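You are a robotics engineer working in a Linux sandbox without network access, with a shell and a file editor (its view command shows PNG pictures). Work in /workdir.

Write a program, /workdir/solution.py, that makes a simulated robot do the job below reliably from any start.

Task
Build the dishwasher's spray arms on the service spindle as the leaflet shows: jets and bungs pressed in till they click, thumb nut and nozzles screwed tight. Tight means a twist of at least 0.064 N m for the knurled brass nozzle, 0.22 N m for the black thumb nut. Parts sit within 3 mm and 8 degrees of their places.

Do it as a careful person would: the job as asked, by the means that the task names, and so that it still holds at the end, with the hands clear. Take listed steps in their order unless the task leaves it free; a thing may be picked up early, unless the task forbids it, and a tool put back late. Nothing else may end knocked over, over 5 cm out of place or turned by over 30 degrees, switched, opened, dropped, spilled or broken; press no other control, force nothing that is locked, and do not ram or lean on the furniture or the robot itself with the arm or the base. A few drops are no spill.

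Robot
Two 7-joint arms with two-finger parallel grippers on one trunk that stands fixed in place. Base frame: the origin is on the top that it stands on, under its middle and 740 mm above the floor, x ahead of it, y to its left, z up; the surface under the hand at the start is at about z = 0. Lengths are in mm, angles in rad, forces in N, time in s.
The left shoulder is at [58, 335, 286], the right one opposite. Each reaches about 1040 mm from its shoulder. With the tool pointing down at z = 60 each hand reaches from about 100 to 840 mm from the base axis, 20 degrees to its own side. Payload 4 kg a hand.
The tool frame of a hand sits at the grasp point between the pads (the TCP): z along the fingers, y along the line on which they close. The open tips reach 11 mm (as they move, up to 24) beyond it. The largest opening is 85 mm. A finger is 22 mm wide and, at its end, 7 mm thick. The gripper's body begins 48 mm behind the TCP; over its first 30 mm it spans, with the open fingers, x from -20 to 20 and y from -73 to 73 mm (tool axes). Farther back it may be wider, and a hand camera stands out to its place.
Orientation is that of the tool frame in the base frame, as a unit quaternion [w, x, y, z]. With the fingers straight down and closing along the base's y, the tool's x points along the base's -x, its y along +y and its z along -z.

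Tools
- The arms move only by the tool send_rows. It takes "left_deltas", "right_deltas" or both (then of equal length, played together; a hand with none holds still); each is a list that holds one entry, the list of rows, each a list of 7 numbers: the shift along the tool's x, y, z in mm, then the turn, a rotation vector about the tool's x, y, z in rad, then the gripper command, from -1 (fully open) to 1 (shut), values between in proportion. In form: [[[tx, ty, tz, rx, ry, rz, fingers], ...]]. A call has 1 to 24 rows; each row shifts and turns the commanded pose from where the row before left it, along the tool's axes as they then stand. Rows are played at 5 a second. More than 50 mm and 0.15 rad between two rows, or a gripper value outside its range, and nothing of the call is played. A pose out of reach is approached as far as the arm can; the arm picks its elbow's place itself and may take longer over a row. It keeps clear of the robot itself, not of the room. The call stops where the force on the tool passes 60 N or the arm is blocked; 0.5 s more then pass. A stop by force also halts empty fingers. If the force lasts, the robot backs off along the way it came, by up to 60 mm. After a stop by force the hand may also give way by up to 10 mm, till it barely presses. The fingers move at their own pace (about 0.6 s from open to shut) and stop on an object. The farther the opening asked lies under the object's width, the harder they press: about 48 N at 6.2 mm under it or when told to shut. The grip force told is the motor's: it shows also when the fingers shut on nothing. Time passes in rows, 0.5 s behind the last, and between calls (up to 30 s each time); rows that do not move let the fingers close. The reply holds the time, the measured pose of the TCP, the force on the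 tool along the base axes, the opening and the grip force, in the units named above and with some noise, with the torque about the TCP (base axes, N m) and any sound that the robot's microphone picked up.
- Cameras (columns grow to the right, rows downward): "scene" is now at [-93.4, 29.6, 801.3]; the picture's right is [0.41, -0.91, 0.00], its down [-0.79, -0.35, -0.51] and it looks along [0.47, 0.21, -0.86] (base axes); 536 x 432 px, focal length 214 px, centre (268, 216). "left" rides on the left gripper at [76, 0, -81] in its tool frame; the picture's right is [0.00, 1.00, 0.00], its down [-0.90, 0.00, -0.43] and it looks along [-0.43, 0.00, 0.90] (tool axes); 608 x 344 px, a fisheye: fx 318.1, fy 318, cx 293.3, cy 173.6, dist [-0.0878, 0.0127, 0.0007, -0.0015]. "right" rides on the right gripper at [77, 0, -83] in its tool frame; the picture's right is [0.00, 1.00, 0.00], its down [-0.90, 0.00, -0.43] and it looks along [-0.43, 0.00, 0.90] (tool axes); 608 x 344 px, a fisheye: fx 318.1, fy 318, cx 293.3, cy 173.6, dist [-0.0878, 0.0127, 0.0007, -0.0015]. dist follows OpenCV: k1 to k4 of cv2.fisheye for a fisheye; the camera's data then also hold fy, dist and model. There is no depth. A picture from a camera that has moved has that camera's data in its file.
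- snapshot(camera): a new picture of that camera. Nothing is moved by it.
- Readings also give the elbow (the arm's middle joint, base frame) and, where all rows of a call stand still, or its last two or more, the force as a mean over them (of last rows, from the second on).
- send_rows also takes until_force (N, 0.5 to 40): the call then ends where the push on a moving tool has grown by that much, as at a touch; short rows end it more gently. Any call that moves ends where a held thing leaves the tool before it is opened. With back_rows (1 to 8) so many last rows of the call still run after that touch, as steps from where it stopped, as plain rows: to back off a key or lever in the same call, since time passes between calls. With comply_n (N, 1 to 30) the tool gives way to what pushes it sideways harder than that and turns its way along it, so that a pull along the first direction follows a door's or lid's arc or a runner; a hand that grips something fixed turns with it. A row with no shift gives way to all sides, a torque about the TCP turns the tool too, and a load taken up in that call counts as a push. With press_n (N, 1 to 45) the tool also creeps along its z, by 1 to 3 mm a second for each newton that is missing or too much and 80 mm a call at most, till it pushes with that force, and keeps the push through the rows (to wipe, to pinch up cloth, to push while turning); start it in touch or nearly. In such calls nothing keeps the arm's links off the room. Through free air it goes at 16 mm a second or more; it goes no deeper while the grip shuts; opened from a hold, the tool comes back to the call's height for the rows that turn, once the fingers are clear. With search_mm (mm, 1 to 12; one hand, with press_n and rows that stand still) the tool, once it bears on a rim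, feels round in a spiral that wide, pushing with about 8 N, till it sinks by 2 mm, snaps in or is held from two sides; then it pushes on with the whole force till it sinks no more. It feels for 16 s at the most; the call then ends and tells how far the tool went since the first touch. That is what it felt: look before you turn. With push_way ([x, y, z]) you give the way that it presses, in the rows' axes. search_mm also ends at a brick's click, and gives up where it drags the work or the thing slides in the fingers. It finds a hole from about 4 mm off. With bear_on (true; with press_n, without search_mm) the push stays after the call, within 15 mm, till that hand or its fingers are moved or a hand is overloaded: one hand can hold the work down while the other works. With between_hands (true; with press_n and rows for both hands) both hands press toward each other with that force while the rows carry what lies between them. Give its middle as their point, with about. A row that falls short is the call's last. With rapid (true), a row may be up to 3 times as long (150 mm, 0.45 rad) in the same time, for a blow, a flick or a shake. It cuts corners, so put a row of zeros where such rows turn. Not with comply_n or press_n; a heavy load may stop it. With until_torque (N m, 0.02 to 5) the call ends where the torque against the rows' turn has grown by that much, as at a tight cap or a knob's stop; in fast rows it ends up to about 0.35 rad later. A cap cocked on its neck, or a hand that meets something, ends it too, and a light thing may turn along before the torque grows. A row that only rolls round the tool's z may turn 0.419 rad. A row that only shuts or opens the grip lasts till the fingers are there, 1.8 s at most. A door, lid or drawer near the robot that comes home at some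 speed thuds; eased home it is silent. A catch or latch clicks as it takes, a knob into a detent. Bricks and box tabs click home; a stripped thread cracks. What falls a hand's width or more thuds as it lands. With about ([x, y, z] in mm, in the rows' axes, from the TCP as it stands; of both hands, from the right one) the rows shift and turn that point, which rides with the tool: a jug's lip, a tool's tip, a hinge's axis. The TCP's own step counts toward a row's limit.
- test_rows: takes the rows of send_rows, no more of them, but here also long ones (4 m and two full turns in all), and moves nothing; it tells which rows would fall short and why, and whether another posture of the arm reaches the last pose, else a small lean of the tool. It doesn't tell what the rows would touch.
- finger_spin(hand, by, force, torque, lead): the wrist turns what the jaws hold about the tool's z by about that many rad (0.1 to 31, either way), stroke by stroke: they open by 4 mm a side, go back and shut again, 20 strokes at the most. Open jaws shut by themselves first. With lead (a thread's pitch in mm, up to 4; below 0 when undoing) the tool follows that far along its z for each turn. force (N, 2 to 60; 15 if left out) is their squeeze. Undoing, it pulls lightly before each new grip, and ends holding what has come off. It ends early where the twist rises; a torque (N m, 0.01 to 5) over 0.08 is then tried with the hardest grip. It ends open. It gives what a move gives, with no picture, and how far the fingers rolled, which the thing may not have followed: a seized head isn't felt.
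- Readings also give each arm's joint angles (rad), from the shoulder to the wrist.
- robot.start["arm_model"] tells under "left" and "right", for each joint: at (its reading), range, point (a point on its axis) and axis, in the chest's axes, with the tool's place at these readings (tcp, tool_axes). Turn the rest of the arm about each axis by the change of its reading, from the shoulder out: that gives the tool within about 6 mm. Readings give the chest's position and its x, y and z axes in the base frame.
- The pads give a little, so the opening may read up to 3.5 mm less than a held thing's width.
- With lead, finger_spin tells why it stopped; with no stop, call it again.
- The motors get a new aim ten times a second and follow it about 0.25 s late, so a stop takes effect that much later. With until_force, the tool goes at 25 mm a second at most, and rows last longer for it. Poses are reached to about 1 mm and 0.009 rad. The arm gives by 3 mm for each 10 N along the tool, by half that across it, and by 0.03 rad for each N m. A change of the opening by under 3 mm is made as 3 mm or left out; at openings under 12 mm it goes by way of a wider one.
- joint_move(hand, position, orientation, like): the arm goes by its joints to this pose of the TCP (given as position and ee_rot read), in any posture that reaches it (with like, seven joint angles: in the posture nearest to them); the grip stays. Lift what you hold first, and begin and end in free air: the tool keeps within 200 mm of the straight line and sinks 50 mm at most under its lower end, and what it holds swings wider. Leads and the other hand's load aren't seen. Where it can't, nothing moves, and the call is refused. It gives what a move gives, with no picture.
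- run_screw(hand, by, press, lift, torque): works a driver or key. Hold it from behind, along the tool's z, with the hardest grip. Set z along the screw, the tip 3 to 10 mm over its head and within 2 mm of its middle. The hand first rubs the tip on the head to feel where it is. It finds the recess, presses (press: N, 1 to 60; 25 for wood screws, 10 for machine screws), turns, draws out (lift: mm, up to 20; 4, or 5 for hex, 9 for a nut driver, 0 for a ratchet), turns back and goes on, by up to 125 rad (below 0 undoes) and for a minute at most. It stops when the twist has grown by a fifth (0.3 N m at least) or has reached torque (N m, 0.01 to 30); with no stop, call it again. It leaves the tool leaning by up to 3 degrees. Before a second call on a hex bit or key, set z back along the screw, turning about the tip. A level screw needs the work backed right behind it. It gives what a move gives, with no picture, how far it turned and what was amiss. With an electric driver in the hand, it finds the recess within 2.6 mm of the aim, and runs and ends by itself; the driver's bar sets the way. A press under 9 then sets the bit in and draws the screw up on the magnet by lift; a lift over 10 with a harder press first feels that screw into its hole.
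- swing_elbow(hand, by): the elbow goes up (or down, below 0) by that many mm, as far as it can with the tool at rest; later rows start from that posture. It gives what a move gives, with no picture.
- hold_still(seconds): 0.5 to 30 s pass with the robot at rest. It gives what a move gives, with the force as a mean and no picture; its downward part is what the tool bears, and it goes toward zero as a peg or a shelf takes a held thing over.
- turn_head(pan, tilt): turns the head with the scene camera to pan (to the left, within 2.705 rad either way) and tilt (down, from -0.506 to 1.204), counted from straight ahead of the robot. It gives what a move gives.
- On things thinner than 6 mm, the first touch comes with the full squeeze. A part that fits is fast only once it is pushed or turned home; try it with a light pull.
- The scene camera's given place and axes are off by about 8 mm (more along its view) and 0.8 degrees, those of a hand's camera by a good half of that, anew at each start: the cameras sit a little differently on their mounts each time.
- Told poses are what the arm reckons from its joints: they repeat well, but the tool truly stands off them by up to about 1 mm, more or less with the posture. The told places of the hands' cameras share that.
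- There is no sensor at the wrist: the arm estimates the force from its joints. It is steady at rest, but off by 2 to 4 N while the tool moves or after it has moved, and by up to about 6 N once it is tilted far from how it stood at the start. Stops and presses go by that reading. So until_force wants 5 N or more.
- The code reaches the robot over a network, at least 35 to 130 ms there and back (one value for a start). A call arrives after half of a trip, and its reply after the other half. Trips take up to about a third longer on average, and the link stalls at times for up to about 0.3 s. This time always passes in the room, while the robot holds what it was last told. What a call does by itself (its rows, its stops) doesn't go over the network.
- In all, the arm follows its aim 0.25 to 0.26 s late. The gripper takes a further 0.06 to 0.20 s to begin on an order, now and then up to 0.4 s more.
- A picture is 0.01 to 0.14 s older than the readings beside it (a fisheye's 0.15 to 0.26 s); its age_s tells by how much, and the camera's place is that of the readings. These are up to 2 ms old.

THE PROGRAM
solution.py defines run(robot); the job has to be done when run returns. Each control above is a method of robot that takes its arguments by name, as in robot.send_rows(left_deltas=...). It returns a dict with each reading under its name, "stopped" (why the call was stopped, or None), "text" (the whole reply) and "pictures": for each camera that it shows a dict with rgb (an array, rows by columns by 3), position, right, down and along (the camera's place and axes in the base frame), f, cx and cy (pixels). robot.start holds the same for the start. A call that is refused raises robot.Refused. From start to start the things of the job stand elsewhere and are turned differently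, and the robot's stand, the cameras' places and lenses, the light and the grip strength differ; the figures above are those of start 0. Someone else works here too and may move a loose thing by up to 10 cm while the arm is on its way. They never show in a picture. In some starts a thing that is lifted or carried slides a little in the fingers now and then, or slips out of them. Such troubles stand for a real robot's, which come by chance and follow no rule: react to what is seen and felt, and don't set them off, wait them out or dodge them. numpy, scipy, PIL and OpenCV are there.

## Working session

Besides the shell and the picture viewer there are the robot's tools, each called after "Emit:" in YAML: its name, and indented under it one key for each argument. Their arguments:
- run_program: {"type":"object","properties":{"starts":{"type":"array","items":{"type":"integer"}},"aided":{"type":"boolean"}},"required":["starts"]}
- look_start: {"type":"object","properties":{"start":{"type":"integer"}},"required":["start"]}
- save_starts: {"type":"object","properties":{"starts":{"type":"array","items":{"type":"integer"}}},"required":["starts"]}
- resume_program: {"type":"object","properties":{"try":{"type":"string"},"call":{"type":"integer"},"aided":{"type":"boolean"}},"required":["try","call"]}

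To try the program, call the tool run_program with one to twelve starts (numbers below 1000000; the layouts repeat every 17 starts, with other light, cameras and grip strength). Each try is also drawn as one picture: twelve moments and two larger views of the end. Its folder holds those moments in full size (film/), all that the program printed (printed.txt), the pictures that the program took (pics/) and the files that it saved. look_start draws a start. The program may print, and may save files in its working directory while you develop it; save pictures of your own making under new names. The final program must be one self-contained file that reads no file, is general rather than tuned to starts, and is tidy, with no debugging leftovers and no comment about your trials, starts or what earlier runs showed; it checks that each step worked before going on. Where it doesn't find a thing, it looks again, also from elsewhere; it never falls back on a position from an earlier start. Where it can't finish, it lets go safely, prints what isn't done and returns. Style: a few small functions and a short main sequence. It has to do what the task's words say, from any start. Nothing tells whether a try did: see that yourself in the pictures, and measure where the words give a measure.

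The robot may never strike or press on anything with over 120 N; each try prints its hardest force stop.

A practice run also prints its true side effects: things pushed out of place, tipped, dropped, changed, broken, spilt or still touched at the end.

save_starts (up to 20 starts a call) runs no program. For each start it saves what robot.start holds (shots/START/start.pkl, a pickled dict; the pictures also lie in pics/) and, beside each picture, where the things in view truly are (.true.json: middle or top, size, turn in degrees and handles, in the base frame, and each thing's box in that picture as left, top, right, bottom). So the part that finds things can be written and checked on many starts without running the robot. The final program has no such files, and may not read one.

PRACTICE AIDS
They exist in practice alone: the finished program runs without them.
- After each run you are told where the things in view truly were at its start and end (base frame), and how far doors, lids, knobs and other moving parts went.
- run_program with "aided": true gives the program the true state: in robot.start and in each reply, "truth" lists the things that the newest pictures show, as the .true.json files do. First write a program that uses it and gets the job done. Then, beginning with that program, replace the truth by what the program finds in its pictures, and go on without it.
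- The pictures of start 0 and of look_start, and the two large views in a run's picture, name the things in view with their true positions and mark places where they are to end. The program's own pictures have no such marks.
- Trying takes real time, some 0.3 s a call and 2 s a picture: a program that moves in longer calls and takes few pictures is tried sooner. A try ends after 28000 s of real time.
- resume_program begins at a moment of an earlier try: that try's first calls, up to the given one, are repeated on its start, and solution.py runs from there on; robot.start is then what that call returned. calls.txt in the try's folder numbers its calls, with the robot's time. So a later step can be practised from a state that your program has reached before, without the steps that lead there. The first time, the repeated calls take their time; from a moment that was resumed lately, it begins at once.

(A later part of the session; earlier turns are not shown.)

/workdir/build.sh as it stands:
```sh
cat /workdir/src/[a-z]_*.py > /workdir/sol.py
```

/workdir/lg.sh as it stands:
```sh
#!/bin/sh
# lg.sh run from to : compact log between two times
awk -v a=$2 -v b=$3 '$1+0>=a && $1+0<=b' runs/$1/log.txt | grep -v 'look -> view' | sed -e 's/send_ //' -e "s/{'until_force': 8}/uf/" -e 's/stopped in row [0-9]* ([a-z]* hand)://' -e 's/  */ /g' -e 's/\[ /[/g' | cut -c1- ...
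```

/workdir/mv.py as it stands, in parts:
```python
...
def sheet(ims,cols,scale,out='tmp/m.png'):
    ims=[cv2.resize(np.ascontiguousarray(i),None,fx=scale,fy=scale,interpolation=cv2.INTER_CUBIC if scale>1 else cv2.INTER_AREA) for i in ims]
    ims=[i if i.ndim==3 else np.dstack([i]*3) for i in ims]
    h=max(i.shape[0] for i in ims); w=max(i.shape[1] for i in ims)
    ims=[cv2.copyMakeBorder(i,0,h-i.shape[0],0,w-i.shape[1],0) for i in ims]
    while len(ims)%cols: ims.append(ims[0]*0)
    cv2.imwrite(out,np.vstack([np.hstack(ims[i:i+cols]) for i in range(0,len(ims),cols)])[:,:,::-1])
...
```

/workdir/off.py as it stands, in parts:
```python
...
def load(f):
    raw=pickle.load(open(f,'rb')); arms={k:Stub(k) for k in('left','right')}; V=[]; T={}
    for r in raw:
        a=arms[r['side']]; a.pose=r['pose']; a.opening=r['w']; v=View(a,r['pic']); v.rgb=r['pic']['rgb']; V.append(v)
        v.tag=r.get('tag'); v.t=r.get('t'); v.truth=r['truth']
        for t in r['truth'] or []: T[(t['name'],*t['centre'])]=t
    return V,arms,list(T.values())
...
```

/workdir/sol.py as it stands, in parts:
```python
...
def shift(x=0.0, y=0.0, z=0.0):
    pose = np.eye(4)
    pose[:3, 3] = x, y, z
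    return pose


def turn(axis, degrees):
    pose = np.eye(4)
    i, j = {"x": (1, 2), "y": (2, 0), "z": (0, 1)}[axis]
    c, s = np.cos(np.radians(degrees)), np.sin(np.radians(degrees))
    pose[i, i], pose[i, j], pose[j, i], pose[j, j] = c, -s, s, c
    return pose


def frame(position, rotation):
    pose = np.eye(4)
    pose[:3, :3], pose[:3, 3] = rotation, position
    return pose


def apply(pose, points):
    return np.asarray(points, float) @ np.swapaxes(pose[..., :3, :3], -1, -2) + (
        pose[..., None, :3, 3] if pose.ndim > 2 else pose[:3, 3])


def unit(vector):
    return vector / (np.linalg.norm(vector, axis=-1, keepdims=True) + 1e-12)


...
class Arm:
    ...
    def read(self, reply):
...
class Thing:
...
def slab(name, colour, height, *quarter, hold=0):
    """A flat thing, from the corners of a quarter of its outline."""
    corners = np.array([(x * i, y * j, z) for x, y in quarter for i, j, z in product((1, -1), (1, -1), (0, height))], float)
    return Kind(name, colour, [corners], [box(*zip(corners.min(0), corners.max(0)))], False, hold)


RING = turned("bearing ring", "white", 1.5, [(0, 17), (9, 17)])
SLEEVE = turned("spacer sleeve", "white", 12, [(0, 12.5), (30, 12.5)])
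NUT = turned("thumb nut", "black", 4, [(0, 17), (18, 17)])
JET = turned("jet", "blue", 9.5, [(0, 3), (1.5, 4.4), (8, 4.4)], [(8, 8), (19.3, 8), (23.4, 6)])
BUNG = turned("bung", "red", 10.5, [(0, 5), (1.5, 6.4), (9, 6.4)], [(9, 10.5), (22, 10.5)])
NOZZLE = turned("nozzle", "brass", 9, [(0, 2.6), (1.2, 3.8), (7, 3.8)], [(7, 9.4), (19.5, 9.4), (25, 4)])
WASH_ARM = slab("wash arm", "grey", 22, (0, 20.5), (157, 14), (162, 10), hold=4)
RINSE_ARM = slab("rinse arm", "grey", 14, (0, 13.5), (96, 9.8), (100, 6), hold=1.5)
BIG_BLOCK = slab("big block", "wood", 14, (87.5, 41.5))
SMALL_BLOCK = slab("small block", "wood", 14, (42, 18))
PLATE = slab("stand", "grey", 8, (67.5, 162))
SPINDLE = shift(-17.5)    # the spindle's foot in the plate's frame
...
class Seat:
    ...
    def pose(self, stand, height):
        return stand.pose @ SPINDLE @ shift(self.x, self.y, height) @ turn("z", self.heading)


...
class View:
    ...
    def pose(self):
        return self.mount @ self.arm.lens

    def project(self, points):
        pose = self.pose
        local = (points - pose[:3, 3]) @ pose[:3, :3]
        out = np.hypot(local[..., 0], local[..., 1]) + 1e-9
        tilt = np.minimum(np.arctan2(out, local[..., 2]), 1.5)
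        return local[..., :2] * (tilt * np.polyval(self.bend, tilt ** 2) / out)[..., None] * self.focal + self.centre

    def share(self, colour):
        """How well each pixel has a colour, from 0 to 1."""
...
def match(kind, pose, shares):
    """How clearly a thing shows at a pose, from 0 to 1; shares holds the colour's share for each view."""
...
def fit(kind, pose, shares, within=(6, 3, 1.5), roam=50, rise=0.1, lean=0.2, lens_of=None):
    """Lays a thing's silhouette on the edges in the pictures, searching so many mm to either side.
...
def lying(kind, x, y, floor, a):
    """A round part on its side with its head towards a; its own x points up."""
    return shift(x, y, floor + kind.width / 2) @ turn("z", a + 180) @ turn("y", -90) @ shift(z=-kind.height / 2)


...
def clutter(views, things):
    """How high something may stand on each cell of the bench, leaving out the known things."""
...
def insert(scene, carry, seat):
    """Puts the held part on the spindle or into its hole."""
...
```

```bash
cd /workdir && ./lg.sh 024_start21 1010 1034 300;  ./lg.sh 024_start21 1069 1092 300; ./lg.sh 024_start21 576 592 300;  cat off.py mv.py
```

```text
 1011.9 #432 joint r [479.9 51.7 264.4] F [-0.8 1.7 -1.7] w 18.7 
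 1013.1 #433 joint r [479.8 51.8 184.7] F [0.3 2.2 -0.1] w 18.7 
 1014.0 #434 r [479.1 51.6 138.6] F [-0.3 1.9 0.4] w 18.7 
 1014.0 in hand before descent TRUE err [-0.1 -0.4 -2.7] tilt 0 yaw -70
 1015.8 #436 r uf [479.6 53. 124.3] F [0.2 3. 3.4] w 18.7 
 1033.0 #437 r {'press_n': 12, 'search_mm': 7} [480.1 53.5 121.4] F [-4.5 -4.5 9. ] w 18.7 the right tool went since the first touch: [0.6, 0.4, -0.5]
 1033.0 !! SETBACK the nozzle does not find its way in
 1033.0 recover ('nozzle', 83, 0)
 1069.6 #460 r [480.1 51.9 139.6] F [-0.3 1.7 -1.7] w 18.7 
 1069.6 in hand before descent TRUE err [0. -1. -0.5] tilt 0 yaw -55
 1071.5 #462 r uf [479.7 52.7 123.3] F [-0.4 4. -0.5] w 18.7 
 1078.6 #463 r {'press_n': 12, 'search_mm': 7} [479.4 52.7 123.1] F [-0.4 1.3 1.6] w 18.7 the right tool went since the first touch: [-0.3, 0.0, -0.1] | it sank and bears again, or is held from two sides; the commanded pose is now the measured one
 1079.6 #464 r [479.3 52.7 123. ] F [-0.7 1.4 0.6] w 32.4 
 1080.6 #465 r [479.6 52.6 134.8] F [-0.7 0.5 -2.1] w 32.4 
 1081.5 #466 r [479.9 52.4 161.2] F [-0.8 1.9 -1.9] w 32.4 
 1081.5 screw_tight ('nozzle', 83, 0)
 1084.3 #467 joint r [427.5 58.4 193. ] F [0.8 0.2 -1.4] w 32.4 
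 1086.3 #468 joint r [473.3 68.7 192.2] F [0.1 -0.6 -0.9] w 32.4 
 1087.2 #469 r [473.4 68.8 160.3] F [0.3 -0.5 -0.6] w 32.4 
 1089.4 #470 r uf [473.2 68.8 132.1] F [0.9 -0.4 0.4] w 32.4 
 1090.4 #471 r [473.3 69.6 133. ] F [0.2 1.3 -0.8] w 18.7 
 576.1 #299 r [392. 211.8 105.8] F [-0.4 -0.5 -0.2] w 20.9 
 576.1 in hand before descent TRUE err [0.7 -1.5 1. ] tilt 0 yaw 171
 577.9 #301 r uf [392.3 212.5 96.4] F [-1.2 -1. 6.5] w 20.9 
 578.8 #302 r uf [392.1 212.3 96.3] F [-1.7 -1.9 13.4] w 20.9 
 587.4 #303 r {'press_n': 12, 'search_mm': 7} [393.2 212.5 92.5] F [-0.6 -1.3 0.1] w 20.9 the right tool went since the first touch: [1.1, 0.1, -3.8] | it sank and bears again, or is held from two sides; the commanded pose is now the measured one
 588.6 #304 r [393.2 212.4 92.3] F [-0.2 -0.7 -0.6] w 35.3 
 589.5 #305 r [393.1 212.4 104.5] F [-0.4 0.1 -1. ] w 35.5 
 590.7 #306 r [392.7 212. 177.1] F [0.4 0.4 -1.4] w 35.5 
 590.7 press_home ('bung', 0, 146)
# offline helpers
import os; os.system('sh /workdir/build.sh')
from sol import *
import pickle,glob,time
from mv import sheet
np.set_printoptions(precision=2,suppress=True,linewidth=170)
class Stub:
    def __init__(s,side): s.side=side; s.lens=np.eye(4)
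def load(f):
    raw=pickle.load(open(f,'rb')); arms={k:Stub(k) for k in('left','right')}; V=[]; T={}
    for r in raw:
        a=arms[r['side']]; a.pose=r['pose']; a.opening=r['w']; v=View(a,r['pic']); v.rgb=r['pic']['rgb']; V.append(v)
        v.tag=r.get('tag'); v.t=r.get('t'); v.truth=r['truth']
        for t in r['truth'] or []: T[(t['name'],*t['centre'])]=t
    return V,arms,list(T.values())
def draw(v,things,im=None,s=1):
    im=cv2.resize(v.rgb if im is None else im,None,fx=s,fy=s,interpolation=cv2.INTER_CUBIC).copy()
    for k,p in things:
        _,px,w=outline(v,k,p)
        for (u,x),d in zip(px,w):
            cv2.circle(im,(int(((u+.5)*s-.5)*16),int(((x+.5)*s-.5)*16)),8,(255,0,255),-1,cv2.LINE_AA,4)
    return im
def crop(v,things,pt,r=40,s=4,im=None):
    big=draw(v,things,im,s); u,w=((v.project(np.array([pt],float))[0]+.5)*s).astype(int); big=cv2.copyMakeBorder(big,*[r*s*3]*4,0)
    u=np.clip(u,-r*s,big.shape[1]-7*r*s); w=np.clip(w,-r*s,big.shape[0]-7*r*s)
    return big[w+2*r*s:w+4*r*s,u+2*r*s:u+4*r*s]
def cmp(th,T):
    c=[t for t in T if th.kind.name in t['name']]
    m=th.middle; tilt=angle(th.pose[:3,2],UP); hd=heading(-th.pose[:3,2]) if th.kind.round else heading(th.pose[:3,0])
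    s='%-14s %s tilt %3.0f hd %4.0f'%(th.kind.name,m.round(1),tilt,hd)
    if c:
        t=min(c,key=lambda t:np.linalg.norm(t['centre']-m)); s+='  err %s tilt %d yaw %d'%((m-t['centre']).round(1),t['tilt'],t['yaw'])
    return s
STARTS=(17,18,20,21,23,26,28,32)
import sys,pickle,cv2,numpy as np
def sheet(ims,cols,scale,out='tmp/m.png'):
    ims=[cv2.resize(np.ascontiguousarray(i),None,fx=scale,fy=scale,interpolation=cv2.INTER_CUBIC if scale>1 else cv2.INTER_AREA) for i in ims]
    ims=[i if i.ndim==3 else np.dstack([i]*3) for i in ims]
    h=max(i.shape[0] for i in ims); w=max(i.shape[1] for i in ims)
    ims=[cv2.copyMakeBorder(i,0,h-i.shape[0],0,w-i.shape[1],0) for i in ims]
    while len(ims)%cols: ims.append(ims[0]*0)
    cv2.imwrite(out,np.vstack([np.hstack(ims[i:i+cols]) for i in range(0,len(ims),cols)])[:,:,::-1])
if __name__=='__main__':
    v=pickle.load(open(sys.argv[1],'rb')); sheet([x['pic']['rgb'] for x in v],3,1)
```

```bash
cd /workdir && cat > tmp/l1.py <<'E'
import sys; sys.path.insert(0,'/workdir')
from off import *
from scipy.optimize import least_squares
KINDS=[JET,BUNG,NOZZLE,RING,SLEEVE,NUT]
def true_pose(k,t):
    c=np.array(t['centre'],float)
    if t['tilt']<10: return [shift(c[0],c[1],c[2]-k.height/2)]
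    if abs(t['tilt']-90)<5: return [lying(k,c[0],c[1],c[2]-k.width/2,t['yaw']+a) for a in (0,90,180,270)]
    return []
for run in sys.argv[1:]:
    raw=pickle.load(open(f'runs/{run}/views.pkl','rb')); V,arms,T=load(f'runs/{run}/views.pkl')
    for side in ('left','right'):
        idx=[i for i,r in enumerate(raw) if r['side']==side]
        if not idx or np.allclose(raw[idx[-1]]['lens'],np.eye(4)): continue
        L=raw[idx[-1]]['lens']; arms[side].lens=L; obs=[]
        for i in idx:
            v=V[i]
            for t in v.truth:
                for k in KINDS:
                    if k.name in t['name'] and t['centre'][2]<20 and abs(t['centre'][1]-170)<560:
                        c=np.array(t['centre'],float); ray=v.pose[:3,3]-c
                        if unit(ray)[2]<0.75: continue
                        sh={v:v.share(k.colour)}
                        ps=[fit(k,p,sh,(6,4,2,1.5)) for p in true_pose(k,t)]
                        if not ps: continue
                        p=max(ps,key=lambda p:match(k,p,sh))
                        if match(k,p,sh)<0.6: continue
                        m=apply(p,k.middle); obs.append((v,c,v.project(m[None])[0],np.linalg.norm(ray),k.name,i))
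        def res(x,sel=None):
            arms[side].lens=frame(x[:3],Rotation.from_rotvec(x[3:]/300).as_matrix())
            return np.concatenate([(v.project(c[None])[0]-px)*d/318 for v,c,px,d,_,_ in obs])
        x0=np.r_[L[:3,3],Rotation.from_matrix(L[:3,:3]).as_rotvec()*300]
        r=least_squares(res,x0,loss='soft_l1')
        d=np.array([o[3] for o in obs])
        print(run,side,len(obs),'calib',x0,'best',r.x)
        for x in (x0,r.x):
            e=res(x).reshape(-1,2)
            print('   ',[ (lo,int(m.sum()),e[m].mean(0).round(1).tolist(),e[m].std(0).round(1).tolist()) for lo,hi in((0,200),(200,330),(330,700)) for m in [(d>=lo)&(d<hi)] if m.sum()])
E
python3 tmp/l1.py 024_start21 024_start17 024_start18 024_start20
```

```text
024_start21 right 62 calib [ 0.91  2.01  1.12  1.58  1.02 -1.54] best [-0.05  0.39  2.05  0.85  1.48 -1.51]
    [(0, 25, [-0.8, -1.0], [0.9, 1.2]), (200, 21, [-0.5, -1.1], [1.6, 1.1]), (330, 16, [0.1, -0.2], [0.6, 0.8])]
    [(0, 25, [-0.0, 0.1], [0.8, 1.1]), (200, 21, [-0.1, -0.3], [1.6, 0.9]), (330, 16, [0.1, 0.3], [0.7, 0.8])]
024_start17 left 56 calib [ 0.53  3.73 -0.11 -0.12  0.97  0.36] best [-0.33  2.15  2.19 -0.31  1.91  0.96]
    [(0, 7, [-0.7, -1.1], [0.3, 0.6]), (200, 19, [-0.2, -0.8], [1.2, 1.0]), (330, 30, [0.7, -1.1], [0.8, 0.9])]
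    [(0, 7, [0.0, -0.1], [0.6, 0.3]), (200, 19, [-0.1, 0.1], [0.6, 0.7]), (330, 30, [0.1, 0.0], [0.7, 0.7])]
024_start17 right 34 calib [ 1.33 -1.89  2.84 -0.63 -0.14  3.78] best [ 1.09 -1.86  2.74 -0.66  0.18  3.42]
    [(0, 6, [-0.3, 0.5], [0.3, 1.3]), (200, 14, [-0.1, -0.6], [1.4, 1.2]), (330, 14, [0.1, 0.5], [0.7, 1.2])]
    [(0, 6, [-0.2, 0.4], [0.3, 1.3]), (200, 14, [-0.1, -0.7], [1.4, 1.1]), (330, 14, [-0.0, 0.4], [0.7, 1.2])]
024_start18 left 44 calib [-1.35 -0.66 -1.24 -0.96 -1.65  0.3 ] best [-2.2  -2.36  0.68 -1.45 -0.92  0.49]
    [(0, 2, [-0.4, -0.6], [0.4, 1.3]), (200, 11, [-0.3, -0.9], [0.6, 0.4]), (330, 31, [0.2, -0.8], [1.0, 0.6])]
    [(0, 2, [0.3, 0.3], [0.1, 0.8]), (200, 11, [-0.1, -0.2], [0.5, 0.3]), (330, 31, [0.0, 0.1], [0.6, 0.5])]
024_start18 right 37 calib [ 0.1   1.25  4.62 -1.58 -1.15  1.37] best [-0.55  0.25  5.74 -2.19 -0.68  1.27]
    [(0, 3, [-0.7, -0.1], [0.4, 0.4]), (200, 14, [-0.2, -0.3], [0.6, 0.5]), (330, 20, [0.2, 0.1], [0.7, 0.7])]
    [(0, 3, [-0.0, 0.4], [0.3, 0.2]), (200, 14, [-0.0, -0.2], [0.5, 0.5]), (330, 20, [-0.0, 0.0], [0.6, 0.5])]
024_start20 right 34 calib [ 1.74  0.87 -9.13 -1.4   0.95  0.79] best [ 0.52 -1.59 -8.26 -2.77  2.1   1.23]
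    [(0, 2, [-0.4, -1.8], [0.0, 0.3]), (200, 9, [0.1, -0.9], [0.7, 0.6]), (330, 23, [0.7, -0.5], [0.8, 1.0])]
    [(0, 2, [0.2, -0.1], [0.0, 0.3]), (200, 9, [0.0, 0.1], [0.4, 0.3]), (330, 23, [0.0, -0.0], [0.6, 0.9])]
```

```bash
cd /workdir && cat tmp/cal.py; cat > tmp/l2.py <<'E'
import sys; sys.path.insert(0,'/workdir')
from off import *
import sol
KINDS=[JET,BUNG,NOZZLE,RING,SLEEVE,NUT]
def true_pose(k,t):
    c=np.array(t['centre'],float)
    if t['tilt']<10: return [shift(c[0],c[1],c[2]-k.height/2)]
    if abs(t['tilt']-90)<5: return [lying(k,c[0],c[1],c[2]-k.width/2,t['yaw']+a) for a in (0,90,180,270)]
    return []
D=[]
for run in ['024_start21','024_start17','024_start18','024_start20']:
    raw=pickle.load(open(f'runs/{run}/views.pkl','rb')); V,arms,T=load(f'runs/{run}/views.pkl')
    log=open(f'runs/{run}/log.txt').read(); st=re.search(r'stand \[(.*?)\] tilt 0 hd (\S+)',log); sp=shift(*map(float,st[1].split()[:2]))@turn('z',float(st[2]))
    t0=float(re.search(r'(\S+) survey ->',log)[1])
    for side in ('left','right'):
        idx=[i for i,r in enumerate(raw) if r['side']==side]
        if not idx or np.allclose(raw[idx[-1]]['lens'],np.eye(4)): continue
        L=raw[idx[-1]]['lens']; arms[side].lens=L; obs=[]
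        for i in idx:
            v=V[i]
            for t in v.truth:
                for k in KINDS:
                    if k.name in t['name'] and t['centre'][2]<20 and abs(t['centre'][1]-170)<560:
                        c=np.array(t['centre'],float); ray=v.pose[:3,3]-c
                        if unit(ray)[2]<0.6: continue
                        sh={v:v.share(k.colour)}
                        ps=[fit(k,p,sh,(6,4,2,1.5)) for p in true_pose(k,t)]
                        if not ps: continue
                        p=max(ps,key=lambda p:match(k,p,sh))
                        if match(k,p,sh)<0.6: continue
                        m=apply(p,k.middle); obs.append((v,c,v.project(m[None])[0],np.linalg.norm(ray),k.name,i))
        D.append((run,arms[side],sp,[V[i] for i in idx if raw[i]['time']<=t0],obs))
def err(obs):
    return np.array([(v.project(c[None])[0]-px)*d/318 for v,c,px,d,_,_ in obs]), np.array([o[3] for o in obs])
for h,a,b in eval(sys.argv[1]):
    P=slab('stand','grey',h,(a,b)); E=[];out=[]
    for run,arm,sp,views,obs in D:
        arm.lens=np.eye(4); sh={v:v.share('grey') for v in views}
        p=fit(P,sp,sh,(12,8,5,3,2,1.5,1.5),50,0.01,0.01,arm); e,d=err(obs); E.append(np.r_[e[d<210].mean(0),e[d>300].mean(0)]); out.append((p@SPINDLE)[:2,3].round(1).tolist())
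    print(h,a,b,'mean',np.mean(E,0),'sd',np.std(E,0),out)
E
python3 tmp/l2.py "[(8,67.5,162),(6,67.5,162),(8,67,161.5),(8,68,162.5),(7,67.5,162),(5,67.5,162),(8,67.5,161),(8,67.5,160)]"
```

```text
import sys; sys.path.insert(0,'/workdir')
from off import *
Y={17:(390,320),18:(390,170),20:(390,70),21:(390,70),23:(340,620),26:(390,570),28:(390,70),32:(390,370)}
def cal(s):
    V,arms,T=load(f'runs/023_start{s}/views.pkl'); p0=shift(Y[s][0]+17.5,Y[s][1]); 
    for k in arms:
        vs=[v for v in V if v.arm is arms[k] and v.tag in('survey','cal')]
        if len(vs)<6: V=[v for v in V if v.arm is not arms[k]]; continue
        p=fit(PLATE,p0,{v:v.share("grey") for v in vs},(12,8,5,3,2,1.5,1.5),rise=.01,lean=.01,lens_of=arms[k]); arms[k].plate=p
    return V,arms,T
8 67.5 162 mean [-0.56 -0.96  0.41 -0.4 ] sd [0.14 0.62 0.34 0.42] [[390.5, 69.0], [389.1, 320.2], [389.2, 321.3], [389.8, 170.2], [390.2, 169.9], [390.0, 70.3]]
6 67.5 162 mean [-0.3   0.16  0.25  0.51] sd [0.26 0.41 0.39 0.37] [[390.5, 69.0], [389.1, 320.2], [389.3, 321.6], [389.9, 170.2], [390.3, 170.0], [390.0, 70.3]]
8 67 161.5 mean [-0.64 -0.95  0.44 -0.45] sd [0.18 0.61 0.35 0.43] [[390.5, 69.0], [389.0, 320.2], [389.1, 321.2], [389.8, 170.1], [390.2, 169.8], [390.0, 70.3]]
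8 68 162.5 mean [-0.5  -0.92  0.37 -0.37] sd [0.18 0.65 0.35 0.42] [[390.5, 68.9], [389.0, 320.2], [389.2, 321.3], [389.8, 170.1], [390.2, 169.9], [390.0, 70.3]]
7 67.5 162 mean [-0.42 -0.39  0.33  0.05] sd [0.19 0.52 0.34 0.4 ] [[390.5, 69.0], [389.1, 320.2], [389.2, 321.4], [389.9, 170.2], [390.3, 169.9], [390.0, 70.3]]
5 67.5 162 mean [-0.18  0.74  0.17  0.97] sd [0.34 0.33 0.46 0.35] [[390.5, 69.1], [389.2, 320.2], [389.3, 321.7], [389.9, 170.2], [390.4, 170.1], [390.0, 70.4]]
8 67.5 161 mean [-0.69 -0.85  0.47 -0.38] sd [0.17 0.58 0.37 0.45] [[390.5, 68.4], [389.0, 320.5], [389.1, 321.1], [389.8, 170.3], [390.2, 169.5], [390.0, 69.9]]
8 67.5 160 mean [-0.63 -0.91  0.46 -0.42] sd [0.14 0.62 0.34 0.44] [[390.5, 67.2], [389.0, 321.7], [389.2, 319.8], [389.8, 171.8], [390.2, 167.9], [390.0, 68.6]]
```

```bash
cd /workdir && cat tmp/p1.py | head -60; ls start0 shots/17
```

```text
# offline planner test on surveyed layouts
import sys; sys.path.insert(0,'/workdir'); sys.path.insert(0,'/workdir/tmp')
from cal import *
class R: start=pickle.load(open('shots/0/start.pkl','rb'))
def mk(s):
    f=f'tmp/scene{s}.pkl'
    if not os.path.exists(f):
        V,arms,T=cal(s); S=[v for v in V if v.tag in('survey','cal')]
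        st=Thing(PLATE,arms['left'].plate,False); things=[st]
        for k,n in((BIG_BLOCK,1),(SMALL_BLOCK,1),(WASH_ARM,1),(RINSE_ARM,1),(JET,6),(BUNG,2),(NOZZLE,2),(RING,1),(SLEEVE,1),(NUT,1)):
            fo=detect(k,n,S,things,lambda x,y:abs(y-st.pose[1,3])<520 and x<620)
            for th in fo: th.loose=k.colour!='wood'
            things+=fo
        pickle.dump(([(t.kind.name,t.pose,t.loose) for t in things],clutter(S,things)),open(f,'wb'))
    th,H=pickle.load(open(f,'rb')); K={k.name:k for k in(PLATE,BIG_BLOCK,SMALL_BLOCK,WASH_ARM,RINSE_ARM,JET,BUNG,NOZZLE,RING,SLEEVE,NUT)}
    arms=[Arm(R,'left'),Arm(R,'right')]; sc=Scene(arms); sc.things=[Thing(K[n],p,l) for n,p,l in th]; sc.stand=sc.things[0]; sc.set_clutter(H)
    sc.ready=arms if sc.stand.middle[1]<400 else arms[:1]
    for a in arms: park(sc,a)
    return sc
def park(sc,a):
    best=min((a.posture([shift(*a.rest)@turn('z',t)@CAMERA_AHEAD],a.joints) for t in range(0,360,30)),key=lambda x:x[1]); setq(a,best[0])
def setq(a,q): a.joints=q; a.pose=a.forward(q)[2][0]
def go(sc,d):
    for o in sc.arms:
        if o is not d.arm: park(sc,o)
    try: n=len(sc.route(d.arm,d.joints))
    except Setback: n='NOROUTE'
    setq(d.arm,d.joints); return n
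def do(sc,c,tag,t):
    a=c.take.arm; n1=go(sc,c.take); a.load,a.grip=c.thing,c.grip.pose; n2=go(sc,c.leave); a.load=None
    print('  %-5s %-13s %-5s at %s tilt %3.0f/%3.0f grip %.1f cost %.1f/%.1f open %.0f/%.0f route %s/%s  %.1fs'%(tag,c.thing.kind.name,a.side,c.thing.middle.round(),angle(c.take.pose[:3,2],-UP),angle(c.leave.pose[:3,2],-UP),c.grip.cost,c.take.cost,c.leave.cost,c.take.opening-c.grip.width,c.leave.opening-c.grip.width,n1,n2,time.time()-t))
    c.thing.pose=c.leave.pose@inv(c.grip.pose)
def play(sc):
    for th in sc.things:
        if th.loose and sc.stand.inside(th.middle)>-5:
            t=time.time(); c=plan_moving(sc,th,[q for q in leaflet() if q.kind is th.kind][-1])
            if c: do(sc,c,'clear',t)
            else: print('  CANNOT CLEAR',th.kind.name,th.middle-sc.stand.middle,heading(th.pose[:3,2]))
    for seat in leaflet():
        for i in range(3):
            t=time.time(); ths=[x for x in sc.things if x.loose and x.kind is seat.kind]; c=plan_building(sc,seat,ths)
            if c: do(sc,c,'build',t); c.thing.loose=False; c.thing.pose=seat.pose(sc.stand,seat.home); break
            c=next(filter(None,(plan_moving(sc,x,seat) for x in ths)),None)
            if c: do(sc,c,'move',t)
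            else: print('  STUCK',seat.kind.name,seat.x,seat.y,[x.middle for x in ths]); break
        else: print('  FAILED',seat.kind.name,seat.x,seat.y)
if __name__=='__main__':
    for s in map(int,sys.argv[1:]): print('---',s,Y[s]); play(mk(s))
shots/17:
pics
start.pkl

start0:
pics
```

View /workdir/runs/024_start17/film.png

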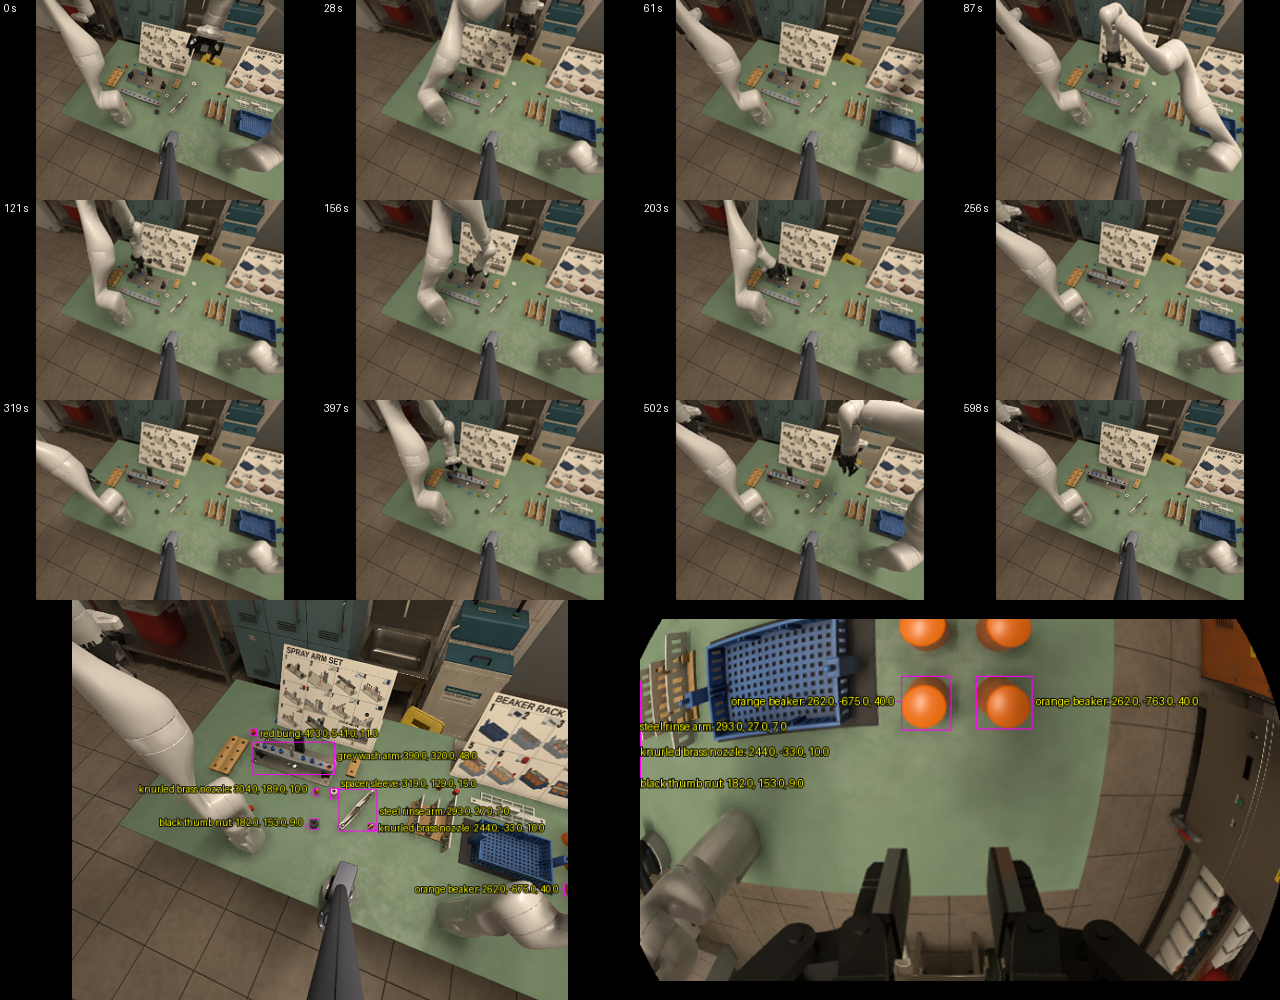

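```bash
cd /workdir && cat > tmp/r1.py <<'E'
import sys; sys.path.insert(0,'/workdir'); sys.path.insert(0,'/workdir/tmp')
from off import *
from p1 import park,setq,R
run='024_start17'
raw=pickle.load(open(f'runs/{run}/views.pkl','rb')); V,arms,T=load(f'runs/{run}/views.pkl')
for r in raw: arms[r['side']].lens=r['lens']
log=open(f'runs/{run}/log.txt').read(); t0=float(re.search(r'(\S+) survey ->',log)[1])
print(log[log.index('survey ->'):][:1200])
K={k.name:k for k in(PLATE,BIG_BLOCK,SMALL_BLOCK,WASH_ARM,RINSE_ARM,JET,BUNG,NOZZLE,RING,SLEEVE,NUT)}
things=[]
for n,m,t,h in re.findall(r'^      (\D+) \[(.*?)\] tilt (\d+) hd (\S+)',log,re.M):
    k=K[n]; m=np.array(m.split(),float); p=lying(k,m[0],m[1],m[2]-k.width/2,float(h)) if int(t)>45 else shift(m[0],m[1],m[2]-k.height/2)@turn('z',float(h))
    things.append(Thing(k,p,k.hold>0))
S=[v for v,r in zip(V,raw) if r['time']<=t0]
H=clutter(S,things)
sk=[v for v,r in zip(V,raw) if 135<r['time']<148]
im=cv2.resize(cv2.applyColorMap(np.uint8(H/280*255),cv2.COLORMAP_JET)[::-1,::-1,::-1],None,fx=3,fy=3,interpolation=0)
sheet([sk[0].rgb,sk[1].rgb,im[:,:760]],2,1)
j=int((478+900)/8)
for jj in range(j-3,j+4): print(jj*8-900,H[int((520+140)/8):int((700+140)/8),jj].astype(int))
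pickle.dump(([(t.kind.name,t.pose,t.loose) for t in things],H),open('tmp/s17b.pkl','wb'))
E
python3 tmp/r1.py
```

```text
survey -> 
      stand [406.6 320.2   4. ] tilt 0 hd 0.0
      big block [338.6 577.1   7.3] tilt 0 hd -0.1
      small block [454.7  95.9   7.2] tilt 0 hd 0.0
      wash arm [244.3 311.3  11.1] tilt 0 hd -91.9
      rinse arm [292.5  27.5   7.1] tilt 0 hd -21.3
      jet [515.4 488.7   8.1] tilt 90 hd -125.9
      jet [443.8 602.9   8.1] tilt 90 hd 138.6
      jet [324.1 359.1   8. ] tilt 90 hd 77.3
      jet [304.6 262.6   8. ] tilt 90 hd 113.6
      jet [443. 382.  16.] tilt 90 hd -174.2
      jet [247.4 658.5   8.1] tilt 90 hd -9.4
      bung [154.3 381.6  11. ] tilt 0 hd -176.8
      bung [472.4 542.6  11. ] tilt 0 hd 89.8
      nozzle [302.6 190.3   9.4] tilt 90 hd -170.0
      nozzle [405.5 281.7  17.4] tilt 90 hd 3.7
      bearing ring [503.7 -29.4   4.5] tilt 0 hd -63.0
      spacer sleeve [318.1 128.6  15. ] tilt 0 hd -84.9
      thumb nut [182.9 153.6   9. ] tilt 0 hd -150.7
[('left', array([ 0.5,  3.7, -0.1])), ('right', array([ 1.3, -1.9,  2.8]))] (13.2s)
   92.4 plan_moving -> jet [443. 382.  16.] tilt 90 hd -174.2 by left tilt 0/0 grip 0.7 cost 1.0/2.9 spare 14/14 to [330.  680.2  25.2] (2.1s)
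   92.4 take [443.  382.   33.3]
  106.6    #39 joint r  [419.6 277.6 218.
452 [  0   0   0   0   0  32  48  64  80  96 104 120 128 144 160 176 192 208 216 232 240 256 272]
460 [  0   0   0   0   0  32  48  56  72  88 104 112 128 144 152 168 184 200 208 224 240 248 264]
468 [  0   0   0   0   0  24  40  56  64  80  96 112 120 136 152 168 176 192 200 216 232 240  16]
476 [ 0  0  0  0  0  0  0 32  0  0  0  0  0  0  0  0  0  0  0  0  0  0  0]
484 [0 0 0 0 0 0 0 0 0 0 0 0 0 0 0 0 0 0 0 0 0 0 0]
492 [0 0 0 0 0 0 0 0 0 0 0 0 0 0 0 0 0 0 0 0 0 0 0]
500 [0 0 0 0 0 0 0 0 0 0 0 0 0 0 0 0 0 0 0 0 0 0 0]
```

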